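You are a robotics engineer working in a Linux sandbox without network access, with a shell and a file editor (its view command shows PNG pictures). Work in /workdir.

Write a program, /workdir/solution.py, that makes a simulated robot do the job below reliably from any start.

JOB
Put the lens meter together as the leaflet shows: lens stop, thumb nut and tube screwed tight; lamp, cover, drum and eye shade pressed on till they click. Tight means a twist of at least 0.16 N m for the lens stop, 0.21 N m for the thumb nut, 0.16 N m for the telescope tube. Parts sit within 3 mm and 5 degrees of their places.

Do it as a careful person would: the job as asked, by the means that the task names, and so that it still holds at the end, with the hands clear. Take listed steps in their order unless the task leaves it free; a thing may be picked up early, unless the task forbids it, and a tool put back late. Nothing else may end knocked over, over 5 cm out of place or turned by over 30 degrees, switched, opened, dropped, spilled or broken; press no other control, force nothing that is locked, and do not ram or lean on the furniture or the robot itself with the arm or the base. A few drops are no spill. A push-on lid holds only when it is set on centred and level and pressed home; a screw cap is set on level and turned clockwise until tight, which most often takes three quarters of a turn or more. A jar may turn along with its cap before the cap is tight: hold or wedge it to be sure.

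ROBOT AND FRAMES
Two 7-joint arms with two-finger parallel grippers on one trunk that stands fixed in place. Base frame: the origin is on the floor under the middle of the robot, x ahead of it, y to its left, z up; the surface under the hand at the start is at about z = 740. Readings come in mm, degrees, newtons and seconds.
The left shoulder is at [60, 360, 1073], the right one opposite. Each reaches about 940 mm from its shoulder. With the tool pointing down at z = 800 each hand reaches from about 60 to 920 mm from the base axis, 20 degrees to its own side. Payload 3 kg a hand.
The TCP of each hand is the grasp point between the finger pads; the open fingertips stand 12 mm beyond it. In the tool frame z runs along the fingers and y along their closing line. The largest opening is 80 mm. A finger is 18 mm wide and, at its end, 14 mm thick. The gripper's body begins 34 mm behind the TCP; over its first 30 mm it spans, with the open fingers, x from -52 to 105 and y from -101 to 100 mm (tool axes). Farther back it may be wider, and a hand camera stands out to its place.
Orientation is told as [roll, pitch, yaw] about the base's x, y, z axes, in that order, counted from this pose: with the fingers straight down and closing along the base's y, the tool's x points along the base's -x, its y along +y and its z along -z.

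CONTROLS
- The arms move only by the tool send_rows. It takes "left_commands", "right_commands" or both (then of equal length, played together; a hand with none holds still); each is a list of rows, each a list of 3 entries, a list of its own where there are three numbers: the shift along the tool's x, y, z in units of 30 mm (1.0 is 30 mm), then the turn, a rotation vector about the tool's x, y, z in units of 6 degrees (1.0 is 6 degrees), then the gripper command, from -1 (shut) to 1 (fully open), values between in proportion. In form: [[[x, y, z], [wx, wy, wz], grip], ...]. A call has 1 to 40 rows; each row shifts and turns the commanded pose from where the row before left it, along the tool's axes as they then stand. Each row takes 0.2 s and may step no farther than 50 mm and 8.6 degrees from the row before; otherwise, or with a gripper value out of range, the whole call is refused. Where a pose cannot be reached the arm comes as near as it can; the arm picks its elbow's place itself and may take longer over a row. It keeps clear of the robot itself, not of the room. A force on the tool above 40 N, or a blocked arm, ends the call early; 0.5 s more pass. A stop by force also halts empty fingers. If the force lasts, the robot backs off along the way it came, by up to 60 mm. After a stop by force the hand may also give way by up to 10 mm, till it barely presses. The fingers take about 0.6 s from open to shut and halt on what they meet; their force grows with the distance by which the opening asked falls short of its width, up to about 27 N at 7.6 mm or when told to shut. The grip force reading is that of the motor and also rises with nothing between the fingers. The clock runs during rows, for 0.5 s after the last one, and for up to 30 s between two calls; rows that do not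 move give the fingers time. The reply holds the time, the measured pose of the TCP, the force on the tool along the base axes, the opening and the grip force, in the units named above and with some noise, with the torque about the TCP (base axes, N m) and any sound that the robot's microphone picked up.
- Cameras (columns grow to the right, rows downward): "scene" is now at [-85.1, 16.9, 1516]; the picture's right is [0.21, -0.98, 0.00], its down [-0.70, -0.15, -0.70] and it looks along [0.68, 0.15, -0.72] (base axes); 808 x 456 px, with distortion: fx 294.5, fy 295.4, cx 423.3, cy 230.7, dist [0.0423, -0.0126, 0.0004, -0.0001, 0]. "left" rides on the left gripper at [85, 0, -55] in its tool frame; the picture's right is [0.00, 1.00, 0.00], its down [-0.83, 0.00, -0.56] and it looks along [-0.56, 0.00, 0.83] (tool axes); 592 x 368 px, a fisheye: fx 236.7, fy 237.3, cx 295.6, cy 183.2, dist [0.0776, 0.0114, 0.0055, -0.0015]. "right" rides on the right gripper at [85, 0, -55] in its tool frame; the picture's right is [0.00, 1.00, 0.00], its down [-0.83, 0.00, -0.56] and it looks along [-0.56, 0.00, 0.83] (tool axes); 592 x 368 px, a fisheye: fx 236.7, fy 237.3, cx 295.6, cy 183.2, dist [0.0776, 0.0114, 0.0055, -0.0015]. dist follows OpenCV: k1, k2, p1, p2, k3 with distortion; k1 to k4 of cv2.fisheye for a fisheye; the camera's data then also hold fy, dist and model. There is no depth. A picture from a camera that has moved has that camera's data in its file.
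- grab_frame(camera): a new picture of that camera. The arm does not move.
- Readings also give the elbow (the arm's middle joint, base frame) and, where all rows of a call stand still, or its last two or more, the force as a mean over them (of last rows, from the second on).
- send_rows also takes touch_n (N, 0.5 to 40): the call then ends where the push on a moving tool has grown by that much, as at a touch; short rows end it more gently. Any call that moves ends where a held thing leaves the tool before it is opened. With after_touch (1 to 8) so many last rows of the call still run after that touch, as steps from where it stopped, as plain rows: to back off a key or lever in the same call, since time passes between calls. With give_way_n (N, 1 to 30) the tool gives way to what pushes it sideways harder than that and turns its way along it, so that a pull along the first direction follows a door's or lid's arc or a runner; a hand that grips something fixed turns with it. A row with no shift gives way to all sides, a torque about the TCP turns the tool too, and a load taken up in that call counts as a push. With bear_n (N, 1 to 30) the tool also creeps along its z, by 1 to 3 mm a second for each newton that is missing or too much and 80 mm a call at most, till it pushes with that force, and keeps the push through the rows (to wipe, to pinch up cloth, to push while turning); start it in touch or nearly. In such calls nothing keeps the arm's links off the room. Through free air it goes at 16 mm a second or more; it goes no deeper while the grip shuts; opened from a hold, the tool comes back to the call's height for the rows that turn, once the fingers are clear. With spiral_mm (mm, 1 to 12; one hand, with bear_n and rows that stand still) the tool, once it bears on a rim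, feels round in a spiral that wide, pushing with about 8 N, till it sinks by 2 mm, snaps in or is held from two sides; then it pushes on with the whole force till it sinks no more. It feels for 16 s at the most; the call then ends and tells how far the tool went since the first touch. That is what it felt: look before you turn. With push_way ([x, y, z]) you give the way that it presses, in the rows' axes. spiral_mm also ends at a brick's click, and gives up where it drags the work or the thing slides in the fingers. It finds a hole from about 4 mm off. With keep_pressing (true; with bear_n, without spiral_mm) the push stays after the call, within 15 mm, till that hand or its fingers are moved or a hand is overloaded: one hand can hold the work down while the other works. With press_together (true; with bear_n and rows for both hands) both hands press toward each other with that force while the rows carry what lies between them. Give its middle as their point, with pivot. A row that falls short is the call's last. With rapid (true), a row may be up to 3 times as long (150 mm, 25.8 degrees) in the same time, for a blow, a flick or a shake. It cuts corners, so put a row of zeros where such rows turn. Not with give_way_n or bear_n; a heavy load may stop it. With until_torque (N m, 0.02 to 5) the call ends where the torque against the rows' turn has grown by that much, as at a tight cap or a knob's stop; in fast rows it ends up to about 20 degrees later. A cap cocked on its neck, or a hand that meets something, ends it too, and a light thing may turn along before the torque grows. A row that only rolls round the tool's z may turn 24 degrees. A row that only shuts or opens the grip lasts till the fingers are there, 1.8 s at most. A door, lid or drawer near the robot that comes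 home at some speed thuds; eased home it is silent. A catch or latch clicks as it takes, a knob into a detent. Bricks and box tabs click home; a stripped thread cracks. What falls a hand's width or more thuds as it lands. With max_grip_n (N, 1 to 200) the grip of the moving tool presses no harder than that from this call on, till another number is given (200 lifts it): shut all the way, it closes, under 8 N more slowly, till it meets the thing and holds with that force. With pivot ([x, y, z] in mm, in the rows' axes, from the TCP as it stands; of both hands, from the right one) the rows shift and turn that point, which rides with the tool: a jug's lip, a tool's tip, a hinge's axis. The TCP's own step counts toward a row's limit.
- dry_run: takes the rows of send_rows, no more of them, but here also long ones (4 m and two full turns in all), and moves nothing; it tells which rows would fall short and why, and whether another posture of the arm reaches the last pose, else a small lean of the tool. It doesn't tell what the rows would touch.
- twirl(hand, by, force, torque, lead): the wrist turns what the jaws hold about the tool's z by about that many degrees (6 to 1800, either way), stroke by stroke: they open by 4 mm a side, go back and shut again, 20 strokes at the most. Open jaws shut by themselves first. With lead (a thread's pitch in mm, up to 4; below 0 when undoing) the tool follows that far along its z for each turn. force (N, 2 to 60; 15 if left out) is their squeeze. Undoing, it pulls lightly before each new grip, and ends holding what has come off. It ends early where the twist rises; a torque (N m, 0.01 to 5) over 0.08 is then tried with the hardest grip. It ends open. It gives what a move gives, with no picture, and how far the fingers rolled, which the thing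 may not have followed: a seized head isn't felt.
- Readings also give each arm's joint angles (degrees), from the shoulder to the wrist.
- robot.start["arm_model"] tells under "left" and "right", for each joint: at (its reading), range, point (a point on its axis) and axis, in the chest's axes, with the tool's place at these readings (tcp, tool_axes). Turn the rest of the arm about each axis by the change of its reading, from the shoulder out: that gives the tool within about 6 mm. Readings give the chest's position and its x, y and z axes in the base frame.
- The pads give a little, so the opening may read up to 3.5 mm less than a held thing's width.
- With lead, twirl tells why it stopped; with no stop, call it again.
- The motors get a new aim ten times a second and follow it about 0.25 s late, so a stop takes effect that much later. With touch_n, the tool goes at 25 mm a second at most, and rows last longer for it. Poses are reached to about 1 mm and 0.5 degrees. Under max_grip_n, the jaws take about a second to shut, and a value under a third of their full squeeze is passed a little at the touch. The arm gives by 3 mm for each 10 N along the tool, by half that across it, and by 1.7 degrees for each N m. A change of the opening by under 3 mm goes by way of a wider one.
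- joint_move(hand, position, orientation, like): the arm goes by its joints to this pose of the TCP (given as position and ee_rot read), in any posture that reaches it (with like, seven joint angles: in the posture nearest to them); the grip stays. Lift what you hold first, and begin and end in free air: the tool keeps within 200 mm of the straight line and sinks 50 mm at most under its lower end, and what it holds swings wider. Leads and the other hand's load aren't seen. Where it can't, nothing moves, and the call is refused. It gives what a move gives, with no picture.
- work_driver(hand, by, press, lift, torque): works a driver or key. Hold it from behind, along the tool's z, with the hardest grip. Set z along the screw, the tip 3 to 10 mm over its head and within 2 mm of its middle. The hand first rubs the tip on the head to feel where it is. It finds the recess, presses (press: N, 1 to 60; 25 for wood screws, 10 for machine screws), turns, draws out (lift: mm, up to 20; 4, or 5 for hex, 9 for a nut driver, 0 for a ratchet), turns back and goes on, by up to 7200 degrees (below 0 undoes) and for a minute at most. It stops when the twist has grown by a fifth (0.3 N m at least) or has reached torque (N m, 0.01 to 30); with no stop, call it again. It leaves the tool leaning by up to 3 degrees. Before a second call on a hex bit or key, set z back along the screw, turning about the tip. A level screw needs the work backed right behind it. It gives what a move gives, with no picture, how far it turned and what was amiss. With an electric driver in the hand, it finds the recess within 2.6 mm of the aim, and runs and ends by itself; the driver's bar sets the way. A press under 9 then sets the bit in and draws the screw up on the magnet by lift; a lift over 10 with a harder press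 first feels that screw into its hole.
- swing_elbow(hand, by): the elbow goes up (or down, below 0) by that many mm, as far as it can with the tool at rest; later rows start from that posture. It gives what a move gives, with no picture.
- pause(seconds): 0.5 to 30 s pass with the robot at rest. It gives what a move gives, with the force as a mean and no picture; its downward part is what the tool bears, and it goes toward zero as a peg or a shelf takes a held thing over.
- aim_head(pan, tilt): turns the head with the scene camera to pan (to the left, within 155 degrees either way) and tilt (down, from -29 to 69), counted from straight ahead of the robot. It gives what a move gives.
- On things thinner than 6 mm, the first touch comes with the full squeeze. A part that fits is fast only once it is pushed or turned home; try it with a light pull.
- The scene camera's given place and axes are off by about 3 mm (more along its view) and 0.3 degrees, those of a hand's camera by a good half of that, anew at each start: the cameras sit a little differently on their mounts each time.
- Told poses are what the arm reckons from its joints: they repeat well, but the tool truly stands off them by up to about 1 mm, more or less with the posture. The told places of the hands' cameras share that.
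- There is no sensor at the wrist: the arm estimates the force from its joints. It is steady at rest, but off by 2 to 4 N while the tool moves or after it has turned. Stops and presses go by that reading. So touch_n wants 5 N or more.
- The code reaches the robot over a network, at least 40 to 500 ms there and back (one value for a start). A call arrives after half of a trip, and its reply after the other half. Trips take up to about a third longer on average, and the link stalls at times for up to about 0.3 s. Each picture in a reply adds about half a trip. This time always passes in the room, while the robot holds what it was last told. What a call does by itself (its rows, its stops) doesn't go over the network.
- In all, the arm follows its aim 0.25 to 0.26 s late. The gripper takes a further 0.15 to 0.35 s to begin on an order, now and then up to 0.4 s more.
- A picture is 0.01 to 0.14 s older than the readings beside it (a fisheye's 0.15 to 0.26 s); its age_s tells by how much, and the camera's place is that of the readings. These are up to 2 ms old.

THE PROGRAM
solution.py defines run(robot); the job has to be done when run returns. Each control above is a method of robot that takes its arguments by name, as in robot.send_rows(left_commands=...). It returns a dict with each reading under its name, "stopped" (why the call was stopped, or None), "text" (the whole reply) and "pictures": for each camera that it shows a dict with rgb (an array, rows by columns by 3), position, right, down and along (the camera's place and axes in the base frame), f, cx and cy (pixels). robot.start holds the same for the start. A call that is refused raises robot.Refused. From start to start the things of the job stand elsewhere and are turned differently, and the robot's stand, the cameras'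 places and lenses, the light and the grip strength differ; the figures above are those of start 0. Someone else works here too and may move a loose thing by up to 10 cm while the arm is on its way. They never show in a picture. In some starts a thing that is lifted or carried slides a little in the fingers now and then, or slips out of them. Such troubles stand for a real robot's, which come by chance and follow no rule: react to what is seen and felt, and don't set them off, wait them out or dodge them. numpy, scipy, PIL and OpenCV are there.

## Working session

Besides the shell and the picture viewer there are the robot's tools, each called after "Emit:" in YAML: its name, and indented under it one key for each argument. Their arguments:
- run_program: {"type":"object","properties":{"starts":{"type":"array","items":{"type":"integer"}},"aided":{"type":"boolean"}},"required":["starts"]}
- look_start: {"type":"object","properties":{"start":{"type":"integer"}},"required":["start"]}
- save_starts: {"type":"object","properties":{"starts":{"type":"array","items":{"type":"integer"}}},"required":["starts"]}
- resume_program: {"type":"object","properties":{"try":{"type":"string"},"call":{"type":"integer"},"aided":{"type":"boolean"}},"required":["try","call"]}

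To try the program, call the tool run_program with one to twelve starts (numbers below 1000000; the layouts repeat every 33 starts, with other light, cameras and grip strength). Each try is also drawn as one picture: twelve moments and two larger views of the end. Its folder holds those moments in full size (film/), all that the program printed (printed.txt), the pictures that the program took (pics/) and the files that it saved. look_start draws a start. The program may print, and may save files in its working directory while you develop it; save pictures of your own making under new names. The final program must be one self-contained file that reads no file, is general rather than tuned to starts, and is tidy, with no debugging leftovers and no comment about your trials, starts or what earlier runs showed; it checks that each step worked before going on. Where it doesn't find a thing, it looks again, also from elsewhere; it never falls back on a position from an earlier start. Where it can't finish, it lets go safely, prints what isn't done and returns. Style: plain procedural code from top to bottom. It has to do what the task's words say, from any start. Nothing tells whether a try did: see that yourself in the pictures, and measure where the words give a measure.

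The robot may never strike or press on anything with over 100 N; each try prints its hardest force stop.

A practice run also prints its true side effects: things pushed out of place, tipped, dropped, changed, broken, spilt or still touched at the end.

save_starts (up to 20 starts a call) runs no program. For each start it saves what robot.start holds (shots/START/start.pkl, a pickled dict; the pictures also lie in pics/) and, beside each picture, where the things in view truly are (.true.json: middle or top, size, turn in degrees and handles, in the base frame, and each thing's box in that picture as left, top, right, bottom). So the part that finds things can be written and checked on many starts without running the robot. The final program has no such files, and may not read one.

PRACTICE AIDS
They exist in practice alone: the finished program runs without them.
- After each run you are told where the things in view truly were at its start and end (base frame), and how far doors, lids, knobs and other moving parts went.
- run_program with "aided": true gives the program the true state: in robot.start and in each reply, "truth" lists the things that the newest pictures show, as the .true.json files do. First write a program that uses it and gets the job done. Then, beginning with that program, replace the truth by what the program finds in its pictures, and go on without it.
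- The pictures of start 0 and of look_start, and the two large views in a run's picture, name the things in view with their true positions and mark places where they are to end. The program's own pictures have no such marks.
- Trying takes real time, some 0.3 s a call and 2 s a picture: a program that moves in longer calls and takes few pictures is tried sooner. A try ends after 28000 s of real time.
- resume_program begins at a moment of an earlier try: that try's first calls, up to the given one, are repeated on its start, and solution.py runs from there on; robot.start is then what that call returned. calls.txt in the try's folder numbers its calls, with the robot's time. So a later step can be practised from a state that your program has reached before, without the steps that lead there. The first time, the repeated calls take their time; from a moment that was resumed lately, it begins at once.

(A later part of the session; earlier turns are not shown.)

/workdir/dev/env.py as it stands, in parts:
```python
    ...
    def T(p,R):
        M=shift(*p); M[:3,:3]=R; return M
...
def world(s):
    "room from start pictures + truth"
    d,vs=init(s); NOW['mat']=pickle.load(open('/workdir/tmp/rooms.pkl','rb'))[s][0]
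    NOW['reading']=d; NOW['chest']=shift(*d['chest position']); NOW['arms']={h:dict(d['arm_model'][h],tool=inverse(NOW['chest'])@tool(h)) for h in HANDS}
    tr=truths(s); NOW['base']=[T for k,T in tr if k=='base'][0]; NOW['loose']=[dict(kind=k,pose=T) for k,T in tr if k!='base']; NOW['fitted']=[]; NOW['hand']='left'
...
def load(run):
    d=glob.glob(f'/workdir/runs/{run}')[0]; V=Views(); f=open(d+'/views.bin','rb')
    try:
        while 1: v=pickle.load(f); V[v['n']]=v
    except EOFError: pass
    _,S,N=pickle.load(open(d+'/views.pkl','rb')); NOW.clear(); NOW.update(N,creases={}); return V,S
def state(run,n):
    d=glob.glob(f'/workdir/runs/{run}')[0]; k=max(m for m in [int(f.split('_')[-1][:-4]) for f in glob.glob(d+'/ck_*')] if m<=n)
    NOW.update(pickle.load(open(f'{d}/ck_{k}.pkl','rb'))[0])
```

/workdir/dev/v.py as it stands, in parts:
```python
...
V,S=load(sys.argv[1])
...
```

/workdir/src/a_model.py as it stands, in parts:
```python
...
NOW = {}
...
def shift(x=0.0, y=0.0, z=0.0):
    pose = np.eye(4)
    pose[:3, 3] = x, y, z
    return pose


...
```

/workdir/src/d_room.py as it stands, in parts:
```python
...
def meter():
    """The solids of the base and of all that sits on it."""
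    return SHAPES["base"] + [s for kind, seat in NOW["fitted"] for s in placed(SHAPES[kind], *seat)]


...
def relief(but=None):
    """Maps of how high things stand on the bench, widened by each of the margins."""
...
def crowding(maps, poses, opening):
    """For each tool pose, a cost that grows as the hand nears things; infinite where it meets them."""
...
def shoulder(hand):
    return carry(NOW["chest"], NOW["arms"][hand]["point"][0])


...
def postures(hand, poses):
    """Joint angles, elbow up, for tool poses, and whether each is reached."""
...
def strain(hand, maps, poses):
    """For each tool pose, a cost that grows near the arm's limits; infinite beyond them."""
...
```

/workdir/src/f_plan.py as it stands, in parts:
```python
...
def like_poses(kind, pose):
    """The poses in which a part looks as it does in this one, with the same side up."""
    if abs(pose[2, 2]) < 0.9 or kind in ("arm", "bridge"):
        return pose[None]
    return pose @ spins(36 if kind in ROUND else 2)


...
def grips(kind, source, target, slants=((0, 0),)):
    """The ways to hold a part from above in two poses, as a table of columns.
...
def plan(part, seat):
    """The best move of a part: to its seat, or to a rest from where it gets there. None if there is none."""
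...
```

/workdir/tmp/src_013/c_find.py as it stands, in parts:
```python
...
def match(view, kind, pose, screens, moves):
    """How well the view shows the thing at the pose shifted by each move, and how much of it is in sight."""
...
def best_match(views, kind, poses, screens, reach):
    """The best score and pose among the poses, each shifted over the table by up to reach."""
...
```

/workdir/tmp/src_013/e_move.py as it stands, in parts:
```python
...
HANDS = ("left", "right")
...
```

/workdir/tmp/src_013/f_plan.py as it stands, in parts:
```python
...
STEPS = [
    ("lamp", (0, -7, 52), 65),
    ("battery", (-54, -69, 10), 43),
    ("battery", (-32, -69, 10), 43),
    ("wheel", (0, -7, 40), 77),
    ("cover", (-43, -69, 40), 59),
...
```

```bash
cd /workdir && cat dev/x3.py dev/t8.py dev/t11.py dev/v.py && ls runs && cat runs/013_start*/log.txt | head -150
```

```text
STEPS[:] = [s for s in STEPS if s[0] in ("stop", "bridge", "nut", "tube")]
def tr(kind): return [(t["yaw"], t["foot_top_z"][0]) for t in NOW["reading"].get("truth", []) if kind in t["name"] or "base" in t["name"]]
def screw(hand, kind, width, axis):
    mid = shift(z=tool(hand)[2, 3] - NOW["aim"][hand][2, 3]) @ NOW["aim"][hand]
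    def at(yaw, dz): return shift(z=dz) @ spun(mid, axis, yaw)
    def arc(a, b, za, zb, step=8): 
        n = int(abs(a - b) / step) + 2
        return [at(y, z) for y, z in zip(np.linspace(a, b, n)[1:], np.linspace(za, zb, n)[1:])]
    pitch0 = abs(mid[2, 0]) < 0.03
    if kind == "stop" or not pitch0:
        half = 45 if kind == "stop" else 80
        total, first = 0, 0
        while total < 1150:
            if total: play(hand, arc(-half, half, -3, -2, 20) + [at(half, -2)], rapid=True); first = half
            set_fingers(hand, 0, max_grip_n=10)
            play(hand, arc(first, -half, -2, -3, 15) + [at(-half, -3)], rapid=True)
            t = twist(hand, 1); w = reading(hand, "gripper_width")
            set_fingers(hand, width + 8, max_grip_n=200)
            total += first + half
            note("   stroke", total, round(t - twist(hand, 1), 2), w, tr(kind), NOW["reading"]["clock"])
        play(hand, arc(-half, half, -3, -3, 20) + [at(half, -3)], rapid=True)
    else:
        for by in (80, 720, 720, 720):
            r = call("twirl", hand=hand, by=by, force=15, torque=TWISTS[kind] + 0.05, lead=2)
            note("   twirl", by, r["clock"], tool(hand)[:3, 3], yaw_of(tool(hand)), tr(kind), [l for l in r["text"].split("\n") if not l.startswith(("left_", "right_", "chest", "head", "clock", "truth"))][:4])
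            if r["stopped"]: break
        NOW["aim"][hand] = tool(hand)
    look(hand)
    t0 = twist(hand, 4)
    set_fingers(hand, 0, max_grip_n=200)
    note("   grip", reading(hand, "grip_force"), round(twist(hand, 3) - t0, 2))
    start = NOW["aim"][hand]; out = []
    for yaw in (2, 4, 6, 9, 12, 16, 20, 25, 30, 36, 42, 48, 54, 60):
        play(hand, [spun(start, axis, -yaw)] * 2)
        out.append((yaw, round(twist(hand, 3) - t0, 2), float(reading(hand, "gripper_width")), [t[0] for t in tr(kind)]))
    set_fingers(hand, width + 8)
    note("   ramp", " ".join(f"{a}:{b}/{c}/{d}" for a, b, c, d in out), "open", round(twist(hand, 4) - t0, 2))
    call("joint_move", hand=hand, position=reading(hand, "position").tolist(), orientation=reading(hand, "ee_rot").tolist(), like=reading(hand, "joint angles").tolist())
    NOW["aim"][hand] = tool(hand)
from env import *
def pitch(T): return np.degrees(np.arctan2(-T[2,0],-T[2,2]))
for s in map(int,sys.argv[1:]):
    world(s); t=time.time(); o=[]
    for kind,seat,entry in STEPS:
        c=[p for p in NOW['loose'] if p['kind']==kind] or [dict(kind=kind,pose=shift(*free_spots(kind,relief(),[0],1)[0]))]
        p=plan(c[0],seat)
        if p is None: o.append(kind+':NONE')
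        elif not p['seats'] or p['costs'][0]>9: o.append(f"{kind[:3]}:{p['hand'][0]}{pitch(p['grip']):.0f}"+('' if p['seats'] else 'VIA')+('' if np.allclose(p['grip'],p['onset']) else str(turn_of(p['onset']@inverse(p['grip'])).round()))+f"({p['costs'][0]:.0f},{p['least']:.0f})")
        NOW['loose']=[q for q in NOW['loose'] if q is not c[0]]; NOW['fitted'].append((kind,seat))
    print(s,NOW['base'][:2,3].round(),round(yaw_of(NOW['base'])+90),' '.join(o),round(time.time()-t),'s',flush=True)
from env import *
ims=[]
for a in sys.argv[1:]:
    s,kind=a.split(':'); world(int(s)); init_loose=list(NOW['loose'])
    for k,seat,e in STEPS:
        c=[p for p in NOW['loose'] if p['kind']==k]
        if k==kind and (len(c)==1 or plan(c[0],seat) is None): break
        if c: NOW['loose']=[q for q in NOW['loose'] if q is not c[0]]
        NOW['fitted'].append((k,seat))
    h=relief()[0]; p=c[0]['pose']; i,j=cells(carry(p,middle(kind)))
    im=cv2.applyColorMap(np.uint8(np.clip((h-740)*2,0,255)),cv2.COLORMAP_JET)
    for q in carry(p,corners(kind)): im[cells(q)]=255
    fit0,l0=NOW['fitted'],NOW['loose']; NOW['fitted']=[]; NOW['loose']=init_loose; e=plan(c[0],seat)
    NOW['fitted']=fit0; NOW['loose']=[c[0]]; f=plan(c[0],seat)
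    print(a,'in base frame',(inverse(NOW['base'])@p)[:2,3].round(),'mat',(inverse(NOW['mat'])@p)[:2,3].round(),'early',e and e['costs'],'alone',f and f['costs'])
    ims.append(lab(im[i-150:i+150,j-150:j+150][::-1,::-1],a))
cv2.imwrite('/workdir/tmp/a.png',grid(ims,4))
"""v.py RUN pattern [size cols] -> tmp/a.png of recorded overlays;  pattern '#12,13' = raw views"""
import sys,glob,pickle,re,cv2,numpy as np
from env import grid,lab,load
V,S=load(sys.argv[1])
size=int(sys.argv[3]) if len(sys.argv)>3 else 240; cols=int(sys.argv[4]) if len(sys.argv)>4 else 6
ims=[]
if sys.argv[2][0]=='#':
    for n in map(int,sys.argv[2][1:].split(',')):
        n=min(V,key=lambda k:abs(k-n)); ims.append(lab(cv2.resize(np.uint8(V[n]['rgb'])[::-1,::-1,::-1],None,fx=size/592,fy=size/592,interpolation=cv2.INTER_CUBIC),n))
for n,tag,uv,last,items in S:
    if not re.search(sys.argv[2],f'{n} {tag}'): continue
    rgb=np.uint8(V[n]['rgb'])
    c,r=((last.min(0)+last.max(0))/2,np.ptp(last,axis=0).max()/2+25) if len(last) else (np.array([296,184]),184)
    z=size/2/r; M=np.array([[-z,0,size/2+z*c[0]],[0,-z,size/2+z*c[1]]])
    im=cv2.warpAffine(rgb[...,::-1],M,(size,size),flags=cv2.INTER_CUBIC)
    for u in uv@M[:,:2].T+M[:,2]: cv2.circle(im,tuple((u*16).astype(int)),7,(255,0,255),-1,cv2.LINE_AA,4)
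    ims.append(lab(im,f'{n} {tag}'))
cv2.imwrite('/workdir/tmp/a.png',grid(ims,min(cols,len(ims))))
003_start1
004_start7
005_start7
006_start7
007_start7
008_start0
008_start1
008_start11
008_start2
008_start31
008_start4
008_start6
008_start9
009_start7
010_start7
011_start7
012_start7
013_start15
013_start2
013_start25
013_start28
014_start15
014_start2
014_start28
014_start3
014_start4
014_start7
015_start28
015_start3
015_start4
015_start7
found drum 0.87 [ 694.13 -283.1 ]
found nut 0.82 [ 515.58 -314.12]
found arm 0.79 [ 736.08 -381.59]
found cover 0.78 [620.9   49.25]
found wheel 0.78 [761.64  36.99]
found stop 0.77 [576.75 165.57]
found table 0.76 [808.81 151.13]
found pad 0.76 [498.13 -53.34]
found bridge 0.76 [ 607.56 -437.22]
found shade 0.75 [ 750.88 -291.4 ]
found pin 0.72 [631.51   4.24]
found pin 0.69 [688.3  184.74]
found pin 0.66 [584.48 235.22]
found eyepiece 0.65 [ 491.41 -428.61]
found battery 0.64 [700.33 121.97]
found battery 0.64 [542.96 215.89]
found lamp 0.6 [648.75 170.34]
found tube 0.58 [571.01 -82.62]
missing []
lamp #19 t=27.7 right pitch 8 yaw 10->-1 costs [0.5  0.01 0.21] 
  above 0.63 0.85 [ 1.15 -0.12 -0.  ]
  near 0.79 [-0.6   0.1   0.08] z 740.0
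  width 15.0 off [0.1  0.44 0.35] [-0.07  0.1   0.2 ]
  in hand 0.7 [-0.27  0.29 -0.31] [-0.  0.  0.]
  base 0.84 [-0.46  0.59 -0.09] [-0.   -0.02 -0.35]
    #31 touch; line {'heard': 'snap'}
  down [0.83 0.38 0.54]
  seated 0.56 [-0.   -7.   51.81]
battery #35 t=70.2 left pitch 8 yaw -60->-61 costs [0.5  0.01 0.06] 
  above 0.7 0.88 [ 0.26  0.16 -0.  ]
  near 0.78 [-0.76  0.09  0.1 ] z 740.01
  width 13.0 off [-0.05  0.05 -0.24] [ 0.09 -0.1  -0.1 ]
  in hand 0.74 [-0.38  0.02 -0.39] [ 0.  0. -0.]
  base 0.76 [ 0.12 -0.12 -0.55] [-0.08 -0.07  0.07]
  down [-0.13  0.1  -0.32]
  seated 0.84 [-54.   -69.     8.67]
Traceback (most recent call last):
  File "solution.py", line 1413, in run
    try: _run(_Count(robot))
         ~~~~^^^^^^^^^^^^^^^
  File "solution.py", line 1362, in run
    steps()
    ~~~~~^^
  File "solution.py", line 1338, in steps
    route = plan(part, seat)
  File "solution.py", line 1113, in plan
    raise Setback(f"no hand can take the {kind} to its place")
<run_path>.Setback: no hand can take the battery to its place

END real 147 cpu 20 clock 102.3 calls 53 pics 15
found drum 0.89 [537.71 119.61]
found cover 0.79 [758.86 303.49]
found stop 0.78 [600.86 341.5 ]
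found bridge 0.78 [ 720.97 -134.79]
found shade 0.78 [ 555.53 -200.93]
found table 0.77 [623.34 201.31]
found pad 0.75 [833.79 329.97]
found wheel 0.74 [785.58 215.74]
found arm 0.73 [ 467.85 -310.24]
found pin 0.71 [480.89 -79.06]
found pin 0.71 [476.92 123.04]
found pin 0.69 [684.97 260.97]
found battery 0.66 [498.28 421.84]
found battery 0.65 [510.18  54.29]
found nut 0.61 [ 579.01 -255.66]
found lamp 0.6 [649.56 328.74]
found eyepiece 0.58 [543.5 -55. ]
found tube 0.57 [538.48   3.63]
missing []
lamp #19 t=26.6 left pitch 8 yaw -20->6 costs [0.5  0.01 0.21] 
  above 0.62 0.9 [ 0.34  0.38 -0.  ]
  near 0.91 [ 0.13  0.06 -0.01] z 739.99
  width 14.6 off [0.31 0.13 0.33] [ 0.37  0.1  -0.2 ]
  in hand 0.58 [-0.22  0.09 -0.26] [-0.  0.  0.]
  base 0.82 [-0.34  0.94 -0.89] [-0.02  0.06  0.19]
    #33 touch; line {'heard': 'snap'}
  down [ 0.27 -0.18  0.87]
  seated 0.42 [ 0. -7. 51.]
battery #37 t=69.8 left pitch -0 yaw -20->-24 costs [0. 0. 0.] 
  above 0.68 0.75 [ 0.66 -0.5  -0.  ]
  near 0.75 [-0.34 -0.11  0.01] z 740.0
  width 13.2 off [-0.    0.34 -0.3 ] [-0.   0.2 -0.2]
  in hand 0.72 [0.03 0.17 0.03] [-0.  0.  0.]
  base 0.83 [ 0.49 -0.21 -0.24] [ 0.06 -0.05 -0.06]
    #49 touch; line 
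  down [-0.1   0.19 -1.  ]
  seated 0.49 [-54.   -69.     8.19]
battery #53 t=94.6 left pitch -0 yaw -50->-54 costs [0.   0.   1.95] 
  above 0.69 0.91 [ 0.66  0.16 -0.  ]
  near 0.81 [-0.04  0.09  0.  ] z 740.0
  width 13.0 off [-0.16  0.16  0.  ] [ 0.1 -0.1  0.1]
  in hand 0.69 [-0.23  0.2  -0.25] [-0.  0. -0.]
  base 0.81 [-0.19 -0.25  0.12] [ 0.06 -0.09  0.02]
    #65 touch; line 
  down [ 0.48 -0.16 -0.84]
  seated 0.81 [-32.   -69.     8.45]
wheel #69 t=117.1 left pitch 16 yaw -50->-14 costs [1.21 0.26 2.16] 
  above 0.78 0.72 [ 1.58  1.73 -0.  ]
  near 0.55 [ 0.32  0.18 -0.02] z 739.94
  width 53.3 off [ 0.1   0.15 -0.29] [0.06 0.   0.19]
  in hand 0.56 [ 0.32 -0.09  0.42] [-0.  0.  0.]
  base 0.79 [-0.23  0.11  0.24] [ 0.03 -0.06 -0.08]
  down [0.26 0.01 7.91]
  seated 0.56 [-0.   -7.   40.57]
cover #85 t=140.8 left pitch -0 yaw -49->6 costs [0.   0.05 0.15] 
  above 0.86 0.9 [ 1.   1.2 -0. ]
  near 0.67 [-0.08 -0.12  0.02] z 739.98
  width 52.6 off [-0.15 -0.35 -0.08] [ 0.   -0.    0.04]
  in hand 0.72 [ 0.21 -0.22  0.31] [0.  0.1 0. ]
  base 0.79 [ 0.3   0.22 -0.13] [ 0.1  -0.07 -0.01]
    #97 touch; line 
  down [ 0.34 -0.38  3.77]
    #98 it sank and bears again, or is held from two sides; the commanded pose is now the measured one {'the left tool went since the first touch': [-1.1, 0.2, -3.3], 'heard': 'snap'}
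  spiral [-0.56 -0.28  0.67]
  seated 0.94 [-43. -69.  40.]
drum #102 t=165.1 left pitch 16 yaw -30->-54 costs [1.21 0.2  1.23] 
  above 0.87 0.92 [-0.39  0.32 -0.  ]
  near 0.74 [ 0.09  0.12 -0.01] z 739.99
  width 32.6 off [-0.41  0.27 -0.3 ] [0.16 0.1  0.19]
  in hand 0.67 [0.05 0.07 0.07] [-0.  0.  0.]
  base 0.7 [ 0.67 -0.22 -0.29] [ 0.05 -0.06  0.34]
    #114 touch; line {'heard': 'snap'}
  down [-0.17  1.1   1.3 ]
  seated 0.73 [-54.   -11.    40.22]
stop #118 t=186.4 left pitch 8 yaw 10->6 costs [0.5  0.01 0.77] 
  above 0.8 0.9 [-0.05  0.25 -0.  ]
  near 0.82 [-0.12  0.05  0.05] z 739.97
  width 32.4 off [ 0.2  -0.56  0.16] [ 0.07  0.1  -0.2 ]
  in hand 0.43 [0.13 0.15 0.18] [-0. -0.  0.]
  base 0.8 [-1.1  -0.12  0.31] [ 0.03  0.06 -0.22]
    #130 touch; line 
  down [-0.32 -0.24  6.16]
  strokes -45 45
   stroke 0 0.06 88.5 32.6 [-5.5  0.2  5.3] [(159.0, 798.0)]
   stroke 1 0.03 88.4 31.2 [-0.2 -1.4  5.4] [(69.0, 798.0)]
   stroke 2 0.0 87.1 32.6 [ 3.6 -2.9  2.5] [(-21.0, 797.0)]
   stroke 3 -0.05 83.5 31.2 [-1.5 -1.   3.5] [(-111.0, 797.0)]
   stroke 4 -0.08 82.2 32.6 [-0.3 -2.   3.1] [(159.0, 796.0)]
   stroke 5 -0.11 78.3 31.2 [-0.5 -2.   3.5] [(69.0, 796.0)]
   stroke 6 0.01 73.8 32.9 [ 0.8 -0.4  3.1] [(-21.0, 795.0)]
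   stroke 7 -0.07 71.3 31.2 [ 3.1 -0.5  0.1] [(-111.0, 795.0)]
   stroke 8 0.08 70.7 32.9 [-1.9  0.5  4.4] [(159.0, 794.0)]
   stroke 9 -0.06 69.1 31.2 [-1.9 -0.6  0.6] [(69.0, 794.0)]
    #173 the force on the tool passed its limit at 40 N (the readings are from after the stop); the commanded pose is now the measured one {'stops so far': '1, the hardest at 40 N'}
    #174  {'stops so far': '1, the hardest at 40 N'}
   stroke 10 0.02 68.8 32.9 [ 0.7 -0.4  1.2] [(-15.0, 793.0)]
    #175  {'stops so far': '1, the hardest at 40 N'}
    #176  {'stops so far': '1, the hardest at 40 N'}
    #177 the force on the tool passed its limit at 40 N (the readings are from after the stop); the commanded pose is now the measured one {'stops so far': '2, the hardest at 40 N'}
    #178  {'stops so far': '2, the hardest at 40 N'}
```

View /workdir/start0/pics/000_scene.png

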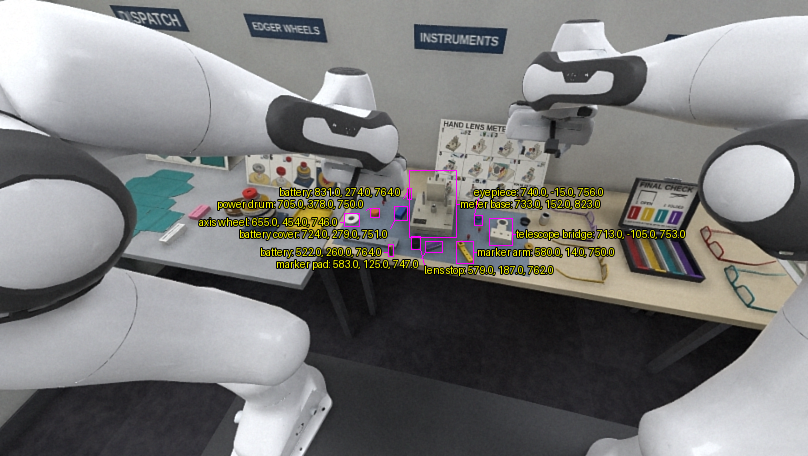

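```bash
cd /workdir && python - <<'E'
import glob,re,collections
D=collections.defaultdict(lambda: collections.defaultdict(list))
for f in sorted(glob.glob('runs/01[345]*/log.txt')):
    k=None
    for l in open(f):
        m=re.match(r'(\w+) #\d+ t=',l)
        if m: k=m[1]; continue
        w=l.split()
        if not k or not w: continue
        nums=[float(x) for x in re.findall(r'-?\d+\.\d*',l)]
        if w[0] in('above','near','base','width'): D[k][w[0]].append(nums[0])
        if w[0]=='in': D[k]['inhand'].append(nums[0])
        if w[0] in('down','spiral','press'): D[k][w[0]].append(round(nums[2],1))
        if w[0]=='seated': D[k]['seated'].append((nums[0],round(nums[3],1)))
for k,d in D.items():
    print(k)
    for a,b in d.items(): print('   ',a,b)
E
grep -h "left the tool" -A1 runs/01*/full.txt | cut -c1-520 | head; grep -h "ramp\|grip " runs/015*/log.txt | cut -c1-420 | sed 's/\/\[[^]]*\]//g'
```

```text
lamp
    above [0.63, 0.62, 0.65, 0.61]
    near [0.79, 0.91, 0.78, 0.67]
    width [15.0, 14.6, 14.8, 14.8]
    inhand [0.7, 0.58, 0.7, 0.72]
    base [0.84, 0.82, 0.8, 0.74]
    down [0.5, 0.9, 1.0, 0.6]
    seated [(0.56, 51.8), (0.42, 51.0), (0.56, 50.7), (0.62, 51.9)]
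battery
    above [0.7, 0.68, 0.69, 0.68, 0.69, 0.69]
    near [0.78, 0.75, 0.81, 0.75, 0.74, 0.77]
    width [13.0, 13.2, 13.0, 12.9, 13.0, 13.2]
    inhand [0.74, 0.72, 0.69, 0.68, 0.64, 0.6]
    base [0.76, 0.83, 0.81, 0.74, 0.77, 0.7]
    down [-0.3, -1.0, -0.8, -1.3, -1.3, -0.4]
    seated [(0.84, 8.7), (0.49, 8.2), (0.81, 8.4), (0.77, 9.7), (0.72, 8.0), (0.74, 8.8)]
wheel
    above [0.78, 0.85]
    near [0.55, 0.71]
    width [53.3, 53.0]
    inhand [0.56, 0.61]
    base [0.79, 0.75]
    down [7.9, 8.1]
    seated [(0.56, 40.6), (0.63, 39.9)]
cover
    above [0.86, 0.78]
    near [0.67, 0.84]
    width [52.6, 52.5]
    inhand [0.72, 0.6]
    base [0.79, 0.75]
    down [3.8, 3.6]
    spiral [0.7, -0.1]
    seated [(0.94, 40.0), (0.78, 39.0)]
drum
    above [0.87, 0.83]
    near [0.74, 0.75]
    width [32.6, 32.7]
    inhand [0.67]
    base [0.7]
    down [1.3]
    seated [(0.73, 40.2)]
stop
    above [0.8, 0.78, 0.78, 0.76, 0.77, 0.73, 0.78, 0.7, 0.77, 0.73, 0.77, 0.7]
    near [0.82, 0.64, 0.78, 0.8, 0.69, 0.74, 0.84, 0.79, 0.74, 0.72, 0.8, 0.83]
    width [32.4, 31.7, 32.4, 31.7, 31.7, 32.4, 32.0, 31.3, 31.7, 32.4, 32.0, 31.3]
    inhand [0.43, 0.35, 0.59, 0.38, 0.29, 0.46, 0.62, 0.58, 0.49, 0.44, 0.6, 0.59]
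    base [0.8, 0.7, 0.87, 0.84, 0.78, 0.76, 0.84, 0.84, 0.79, 0.78, 0.82, 0.85]
    down [6.2, 6.0, 6.0, 6.6, 6.4, 6.0, 5.8, 6.2, 5.9, 5.8, 6.5, 6.3]
    seated [(0.69, 52.2), (0.74, 52.1), (0.83, 52.5), (0.1, 52.9)]
table
    above [0.81, 0.69]
    near [0.91, 0.78]
    width [13.7, 13.8]
    inhand [0.93, 0.59]
    base [0.66, 0.55]
    down [-0.0, -0.1]
    seated [(0.89, 88.2), (0.92, 87.3)]
pad
    above [0.85, 0.83]
    near [0.63, 0.67]
    width [17.0, 17.2]
    inhand [0.52, 0.61]
    base [0.64, 0.6]
    down [0.5, 0.5]
    seated [(0.55, 40.1), (0.67, 40.2)]
arm
    above [0.76, 0.8, 0.75]
    near [0.91, 0.9, 0.93]
    width [19.4, 19.4, 19.4]
    inhand [0.82, 0.84, 0.78]
    base [0.72, 0.7]
    down [0.7, -0.0]
    seated [(0.41, 71.9), (0.59, 71.8)]
pin
    above [0.73, 0.74, 0.75, 0.76, 0.74, 0.74]
    near [0.69, 0.68, 0.69, 0.72, 0.68, 0.58]
    width [9.1, 9.1, 9.1, 9.0, 9.0, 9.1]
    inhand [0.56, 0.51, 0.72, 0.6, 0.74, 0.8]
    base [0.8, 0.76, 0.78, 0.76, 0.73, 0.69]
    down [0.3, -1.5, -2.0, -0.9, 0.1, -2.1]
    seated [(0.65, 70.6), (0.73, 70.7), (0.72, 70.0), (0.67, 72.1), (0.62, 72.4), (0.37, 70.7)]
bridge
    above [0.88, 0.86, 0.87, 0.85, 0.88, 0.84]
    near [0.7, 0.74, 0.73, 0.67, 0.69, 0.73]
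    width [71.8, 42.0, 42.0, 42.0, 71.7, 42.0]
    inhand [0.67, 0.6, 0.62, 0.61, 0.57, 0.66]
    base [0.79, 0.74, 0.81, 0.83, 0.88, 0.25]
    down [15.0, 1.0, 0.9, 1.7, 1.4, 42.1]
    spiral [1.4, 41.9, 42.0]
    seated [(0.48, 126.2), (0.65, 124.7), (0.61, 125.7), (0.62, 125.3), (0.62, 125.2)]
nut
    above [0.66, 0.64, 0.61, 0.69, 0.77, 0.68]
    near [0.51, 0.61, 0.59, 0.61, 0.64, 0.7]
    width [28.1, 28.3, 28.2, 29.1, 28.8, 29.0]
    inhand [0.5, 0.61, 0.53, 0.63, 0.6]
    base [0.63, 0.71, 0.67, 0.72, 0.16]
    down [9.3, 8.1, 14.7, 8.5, 9.6]
    seated [(0.43, 152.4), (0.66, 150.2), (0.19, 148.9)]
tube
    above [0.55, 0.18, 0.58, 0.58, 0.54, 0.54, 0.63]
    near [0.17, 0.5, 0.49, 0.49, 0.5, 0.55]
    width [31.9, 32.5, 32.7, 31.7, 31.9]
    inhand [0.43, 0.45, 0.48, 0.51]
    base [0.7, 0.73, 0.87, 0.41]
    down [4.6, 4.8, 7.3, -3.7]
    seated [(0.36, 125.1), (0.5, 122.8), (0.51, 125.2), (0.22, 126.4)]
    spiral [6.1]
eyepiece
    above [0.68]
    near [0.64]
    width [28.7]
    inhand [0.67]
    base [0.72]
    down [0.5]
    seated [(0.46, 157.0)]
shade
    above [0.74]
    near [0.71]
    width [34.2]
    inhand [0.49]
    base [0.73]
    down [0.1]
    seated [(0.16, 183.4)]
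      #111 203.1 send_r {'left_commands': 21} p[785.5, 245.5, 855.9] r[0.2, -16.3, -70.3] F[-1.3, -3.6, 0.6] T[0.0, 0.14, 0.11] w0.0 g19.6 q[19, 46, -16, 86, 36, 47, -86] stopped in row 9 (left hand): the held thing left the tool; the commanded pose is now the measured one 
        miss [161.48 201.37  31.82] [-0.03 -0.21 -1.86]
--
      #248 564.6 send_r {'right_commands': 17} p[563.3, 141.1, 927.5] r[0.0, 0.1, 30.0] F[0.7, -0.3, -1.8] T[-0.06, 0.25, -0.14] w0.0 g18.5 q[44, 37, 1, 86, -1, 57, 15] stopped in row 9 (right hand): the held thing left the tool; the commanded pose is now the measured one 
        miss [-57.64 149.3    5.  ] [ 0.   -0.   -1.44]
--
      #173 309.1 send_r {'right_commands': 23} p[693.1, -354.2, 934.0] r[-0.2, -0.1, 30.3] F[-1.2, 0.0, 0.5] T[0.16, -0.36, -0.19] w0.0 g22.2 q[-9, 24, 10, 108, -6, 49, -26] stopped in row 9 (right hand): the held thing left the tool; the commanded pose is now the measured one 
        miss [ -66.55 -333.14    0.59] [-0.18 -0.09  4.34]
--
      #134 234.0 send_r {'left_commands': 2} p[606.4, 65.9, 834.7] r[0.3, -9.6, -9.7] F[1.7, -0.3, 1.3] T[-0.06, 0.23, -0.03] w0.0 g17.4 q[40, 30, -11, 118, 5, 23, 17] stopped in row 2 (left hand): the held thing left the tool; the commanded pose is now the measured one 
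   grip 26.3 0.05
   ramp 2:0.17/30.9 4:0.45/30.9 6:0.48/30.9 9:0.48/31.4 12:0.35/31.5 16:0.35/31.8 20:0.47/31.9 25:0.2/31.9 30:0.26/31.5 36:0.23/31.0 42:0.37/31.0 48:0.53/31.5 54:0.49/31.9 60:0.25/31.9 open 0.1
   grip 25.9 0.02
   ramp 2:0.09/28.1 4:0.09/28.1 6:0.08/28.1 9:0.15/28.1 12:0.04/28.1 16:0.21/28.1 20:0.12/28.1 25:0.22/28.3 30:0.17/28.8 36:0.04/29.1 42:-0.21/29.1 48:-0.18/28.7 54:-0.14/28.1 60:-0.03/28.1 open -0.12
   grip 28.2 0.0
   ramp 2:0.26/31.8 4:0.39/31.8 6:0.48/31.8 9:0.38/31.8 12:0.34/31.8 16:0.17/31.5 20:0.14/30.9 25:0.29/30.6 30:0.54/31.2 36:0.49/31.5 42:0.48/31.8 48:0.4/31.8 54:0.3/31.2 60:0.34/30.6 open 0.14
   grip 28.4 -0.01
   ramp 2:0.17/31.2 4:0.26/31.2 6:0.33/31.2 9:0.47/31.5 12:0.36/31.8 16:0.33/32.1 20:0.26/32.4 25:0.22/32.7 30:0.06/32.4 36:-0.19/31.8 42:0.15/31.2 48:0.32/31.8 54:0.45/32.4 60:0.16/32.7 open -0.1
   grip 41.2 0.03
   ramp 2:0.16/31.7 4:0.12/31.7 6:0.04/31.7 9:0.43/31.7 12:0.25/31.7 16:0.14/31.7 20:0.04/31.4 25:-0.08/31.0 30:0.25/30.7 36:0.48/31.0 42:0.05/31.4 48:0.02/31.7 54:-0.12/31.4 60:-0.3/31.0 open -0.37
   grip 41.4 0.13
   ramp 2:0.2/28.2 4:0.28/28.2 6:0.28/28.2 9:0.37/28.2 12:0.32/28.2 16:0.22/28.5 20:0.26/28.8 25:0.16/29.1 30:0.06/29.1 36:-0.19/28.8 42:-0.44/28.2 48:0.32/28.2 54:0.23/28.8 60:0.01/29.1 open -0.12
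   grip 41.0 -0.01
   ramp 2:0.25/32.3 4:0.49/32.3 6:0.67/32.6 9:0.56/32.6 12:0.5/32.6 16:0.29/32.6 20:0.25/32.3 25:0.11/31.7 30:0.53/31.4 36:0.68/32.0 42:0.39/32.6 48:0.14/32.6 54:0.09/32.3 60:-0.08/31.7 open -0.17
   grip 33.9 -0.04
   ramp 2:0.28/30.7 4:0.43/30.7 6:0.58/30.7 9:0.72/30.7 12:0.72/30.7 16:0.69/31.0 20:0.72/31.0 25:0.51/30.2 30:0.5/29.6 36:0.66/29.3 42:0.18/26.1 48:0.39/23.5 54:0.23/0.0 60:0.25/0.0 open 0.19
   grip 33.8 -0.03
   ramp 2:0.02/7.2 4:0.05/7.2 6:0.1/7.2 9:0.02/7.2 12:-0.06/7.2 16:0.0/7.2 20:-0.03/7.2 25:-0.01/7.2 30:-0.07/7.2 36:0.04/7.2 42:-0.08/7.2 48:-0.05/7.2 54:-0.13/7.2 60:-0.25/7.2 open -0.23
   grip 23.0 0.01
   ramp 2:-0.03/0.0 4:-0.07/0.0 6:-0.05/0.0 9:-0.01/0.0 12:0.03/0.0 16:0.02/0.0 20:-0.17/0.0 25:-0.07/0.0 30:0.04/0.0 36:-0.0/0.0 42:-0.15/0.0 48:-0.12/0.0 54:-0.04/0.0 60:-0.18/0.0 open -0.19
```

```bash
cd /workdir/dev && export OMP_NUM_THREADS=1 && python t11.py 25:pin 21:battery 14:pad 30:table; grep -h "twirl" ../runs/015*/log.txt | cut -c1-500 | head -12
```

```text
25:pin in base frame [ 77. 117.] mat [153. -74.] early None alone None
21:battery in base frame [-76. 221.] mat [282.  90.] early None alone None
14:pad in base frame [-362.   97.] mat [140. 360.] early None alone [14.91]
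30:table in base frame [-88. 168.] mat [202.  90.] early [10.65] alone [10.65]
   twirl 80 316.1 [699.2 -19.1 920.4] -48.700523596914785 [(-98.0, 740.0)] ['fingers rolled: 80.0', 'strokes: 2']
   twirl 720 369.4 [697.1 -19.9 917.1] -48.69738201542777 [(-98.0, 740.0)] ['fingers rolled: 720.0', 'strokes: 5']
   twirl 720 422.7 [697.6 -20.3 914.8] -49.002094397228184 [(-98.0, 740.0)] ['fingers rolled: 720.0', 'strokes: 5']
   twirl 720 475.1 [697.4 -20.1 912.9] -49.004887125354045 [(-98.0, 740.0)] ['fingers rolled: 720.0', 'strokes: 5']
   twirl 80 341.1 [681.2 -15.3 904.6] -53.8 [(-94.0, 740.0)] ['fingers rolled: 80.0', 'strokes: 2']
   twirl 720 396.0 [680.8 -15.  906.9] -53.99877820935426 [(-94.0, 740.0)] ['fingers rolled: 720.0', 'strokes: 5']
   twirl 720 436.2 [681.3 -14.4 908.3] 44.19947640308523 [(-94.0, 740.0)] ['fingers rolled: 286.0', 'strokes: 4', 'stopped: the twist at the wrist rose to the torque asked for']
   twirl 80 322.6 [ 734.8 -110.   913.4] -59.89982546698619 [(-90.0, 740.0)] ['fingers rolled: 80.0', 'strokes: 2']
   twirl 720 376.6 [ 734.5 -109.6  910.7] -60.70034906709093 [(-90.0, 740.0)] ['fingers rolled: 720.0', 'strokes: 5']
   twirl 720 432.2 [ 734.8 -109.3  908.7] -62.10261798457225 [(-90.0, 740.0)] ['fingers rolled: 720.0', 'strokes: 5']
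   twirl 720 487.6 [ 734.8 -110.2  906.3] -62.70209446741012 [(-90.0, 740.0)] ['fingers rolled: 720.0', 'strokes: 5']
   twirl 80 601.2 [ 656.1 -110.7  906.4] -89.30576026793267 [(-90.0, 740.0)] ['fingers rolled: 80.0', 'strokes: 2']
```

View /workdir/tmp/a.png

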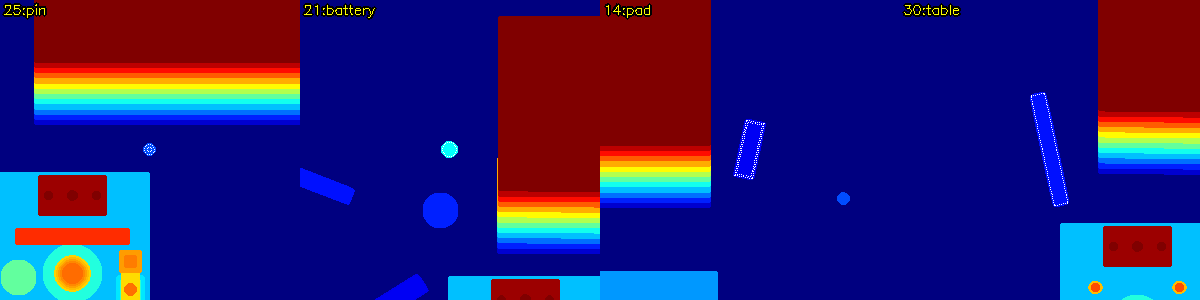

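```bash
cd /workdir/dev && export OMP_NUM_THREADS=1 && cat > t12.py <<'E'
from env import *
for a in sys.argv[1:]:
    s,kind,*early=a.split(':'); world(int(s))
    for k,seat,e in STEPS:
        c=[p for p in NOW['loose'] if p['kind']==k]
        if k==kind and (len(c)==1 or plan(c[0],seat) is None): break
        if c: NOW['loose']=[q for q in NOW['loose'] if q is not c[0]]
        NOW['fitted'].append((k,seat))
    if early: NOW['fitted']=[]
    p=c[0]; maps=relief(but=p); print(a,p['pose'][:3,3],[np.linalg.norm((p['pose'][:3,3]-shoulder(h))[:2]).round() for h in HANDS])
    ch=grips(kind,p['pose'],np.eye(4),[(r,0) for r in (-40,-33,-26,-20,-13,-6,0,6,13,20,26,33,40)])
    here=like_poses(kind,p['pose']); T=(here@ch['onset'][:,None]).reshape(-1,4,4); G=np.repeat(ch['cost'],len(here))
    cr=crowding(maps,T,ch['width'][0]+8); ok=np.isfinite(cr); T,cr,G=T[ok],cr[ok],G[ok]; print(ok.sum(),'free')
    for h in HANDS:
        q,r=postures(h,T); st=strain(h,maps,T); print(h,'reached',r.sum(),'ok',np.isfinite(st).sum())
        o=np.argsort(np.where(r,np.minimum(st,50)+cr+G-np.minimum(q[:,3],35),1e9))[:8:2]
        for i in o:
            if r[i]: print('   z',T[i,:3,2],'y',T[i,:3,1],'x',T[i,:3,0],cr[i].round(1),st[i].round(1),G[i].round(1),q[i].round())
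    print(NOW['arms']['left']['range'])
E
python t12.py 25:pin 25:pin:e 21:battery
```

```text
25:pin [831. -87. 740.] [np.float64(891.0), np.float64(818.0)]
0 free
left reached 0 ok 0
right reached 0 ok 0
[[-164.0, 164.0], [-99.0, 99.0], [-164.0, 164.0], [6.0, 174.0], [-164.0, 164.0], [-33.0, 179.0], [-209.0, 119.0]]
25:pin:e [831. -87. 740.] [np.float64(891.0), np.float64(818.0)]
0 free
left reached 0 ok 0
right reached 0 ok 0
[[-164.0, 164.0], [-99.0, 99.0], [-164.0, 164.0], [6.0, 174.0], [-164.0, 164.0], [-33.0, 179.0], [-209.0, 119.0]]
21:battery [861. -71. 740.] [np.float64(910.0), np.float64(852.0)]
866 free
left reached 0 ok 0
right reached 12 ok 4
   z [ 0.51 -0.4  -0.76] y [ 0.69 -0.34  0.64] x [ 0.51  0.85 -0.11] 1.6 3.4 10.6 [  28.   81.   -6.   36.  -40.   52. -191.]
   z [ 0.52 -0.38 -0.77] y [ 0.62 -0.45  0.64] x [0.59 0.81 0.  ] 12.6 2.4 10.0 [  28.   79.   -6.   39.  -40.   49. -183.]
   z [ 0.48 -0.37 -0.8 ] y [0.86 0.38 0.34] x [-0.18  0.85 -0.5 ] 1.6 inf 7.5 [ 27.  80.  -6.  37. -35.  51. 118.]
   z [ 0.45 -0.33 -0.83] y [0.81 0.54 0.22] x [-0.38  0.77 -0.52] 4.6 inf 5.7 [ 26.  81.  -5.  35. -32.  52. 103.]
[[-164.0, 164.0], [-99.0, 99.0], [-164.0, 164.0], [6.0, 174.0], [-164.0, 164.0], [-33.0, 179.0], [-209.0, 119.0]]
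```

```bash
cd /workdir/dev && export OMP_NUM_THREADS=1 && cat > t13.py <<'E'
from env import *
import collections
D=collections.defaultdict(lambda: collections.defaultdict(list))
for d in sorted(glob.glob('/workdir/runs/01[345]*')):
    run=os.path.basename(d)
    try: V,S=load(run)
    except Exception as e: print(run,e); continue
    for n,tag,uv,last,items in S:
        kind,what=tag.split()
        if what not in('near','done','hover'): continue
        state(run,n); v=V[n]; pose=items[-1][1]
        if what=='hover':
            base=items[0][1]; NOW['base']=base
            D[kind]['empty'].append(round(best_match([v],kind,[base@shift(*[s for s in STEPS if s[0]==kind][sum(k==kind for k,_ in NOW['fitted'])][1])],[(meter(),base),items[1]],1.5)[0],2))
        if what=='done': NOW['base']=base
        sc=best_match([v],kind,[pose],[(meter(),NOW['base'])],1.5)[0]
        D[kind][what].append(round(sc,2))
for k,d in D.items():
    print(k,' | '.join(a+' '+' '.join(str(x)[1:] for x in b) for a,b in d.items()))
E
python t13.py; python v.py 013_start2 done 200 7
```

```text
lamp near .55 .5 .59 .59 | empty .19 .19 .19 .2 | hover .4 .39 .4 .42 | done .61 .24 .23 .63
battery near .7 .69 .67 .63 .69 .69 | empty .0 .0 .0 .0 .0 .0 | hover .55 .5 .51 .56 .54 .5 | done .29 .24 .21 .38 .26 .24
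wheel near .47 .69 | empty .05 .05 | hover .42 .59 | done .55 .67
cover near .79 .82 | empty .1 .12 | hover .75 .79 | done .91 .42
drum near .68 .71 | empty .17 | hover .56 | done .82
stop near .77 .75 .75 .76 .73 .73 .78 .68 .73 .72 .79 .69 | empty .13 .1 .14 .14 .12 .14 .15 .13 .14 .14 .14 .15 | hover .56 .6 .62 .54 .61 .57 .61 .6 .63 .56 .61 .57 | done .59 .57 .68 .3
table near .68 .65 | empty .0 .0 | hover .52 .55 | done .79 .0
pad near .69 .75 | empty .0 .0 | hover .47 .57 | done .78 .79
arm near .76 .76 .69 | empty .0 .0 | hover .7 .74 | done .71 .73
pin near .64 .68 .63 .72 .69 .67 | empty .05 .07 .08 .07 .07 .08 | hover .2 .19 .2 .24 .21 .22 | done .24 .22 .28 .27 .59 .31
bridge near .73 .8 .81 .76 .83 .8 | empty .16 .24 .19 .26 .2 .22 | hover .57 .54 .58 .53 .47 .59 | done .56 .66 .61 .63 .4
nut near .59 .55 .55 .63 .75 .67 | empty .15 .17 .18 .17 .23 | hover .55 .58 .6 .57 .49 | done .56 .67 .15
tube near .17 .62 .56 .6 .49 .63 | empty .0 .23 .29 .16 | hover .79 .79 .69 .76 | done .69 .39 .72 .35
eyepiece near .68 | empty .12 | hover .73 | done .75
shade near .62 | empty .23 | hover .62 | done .31
```

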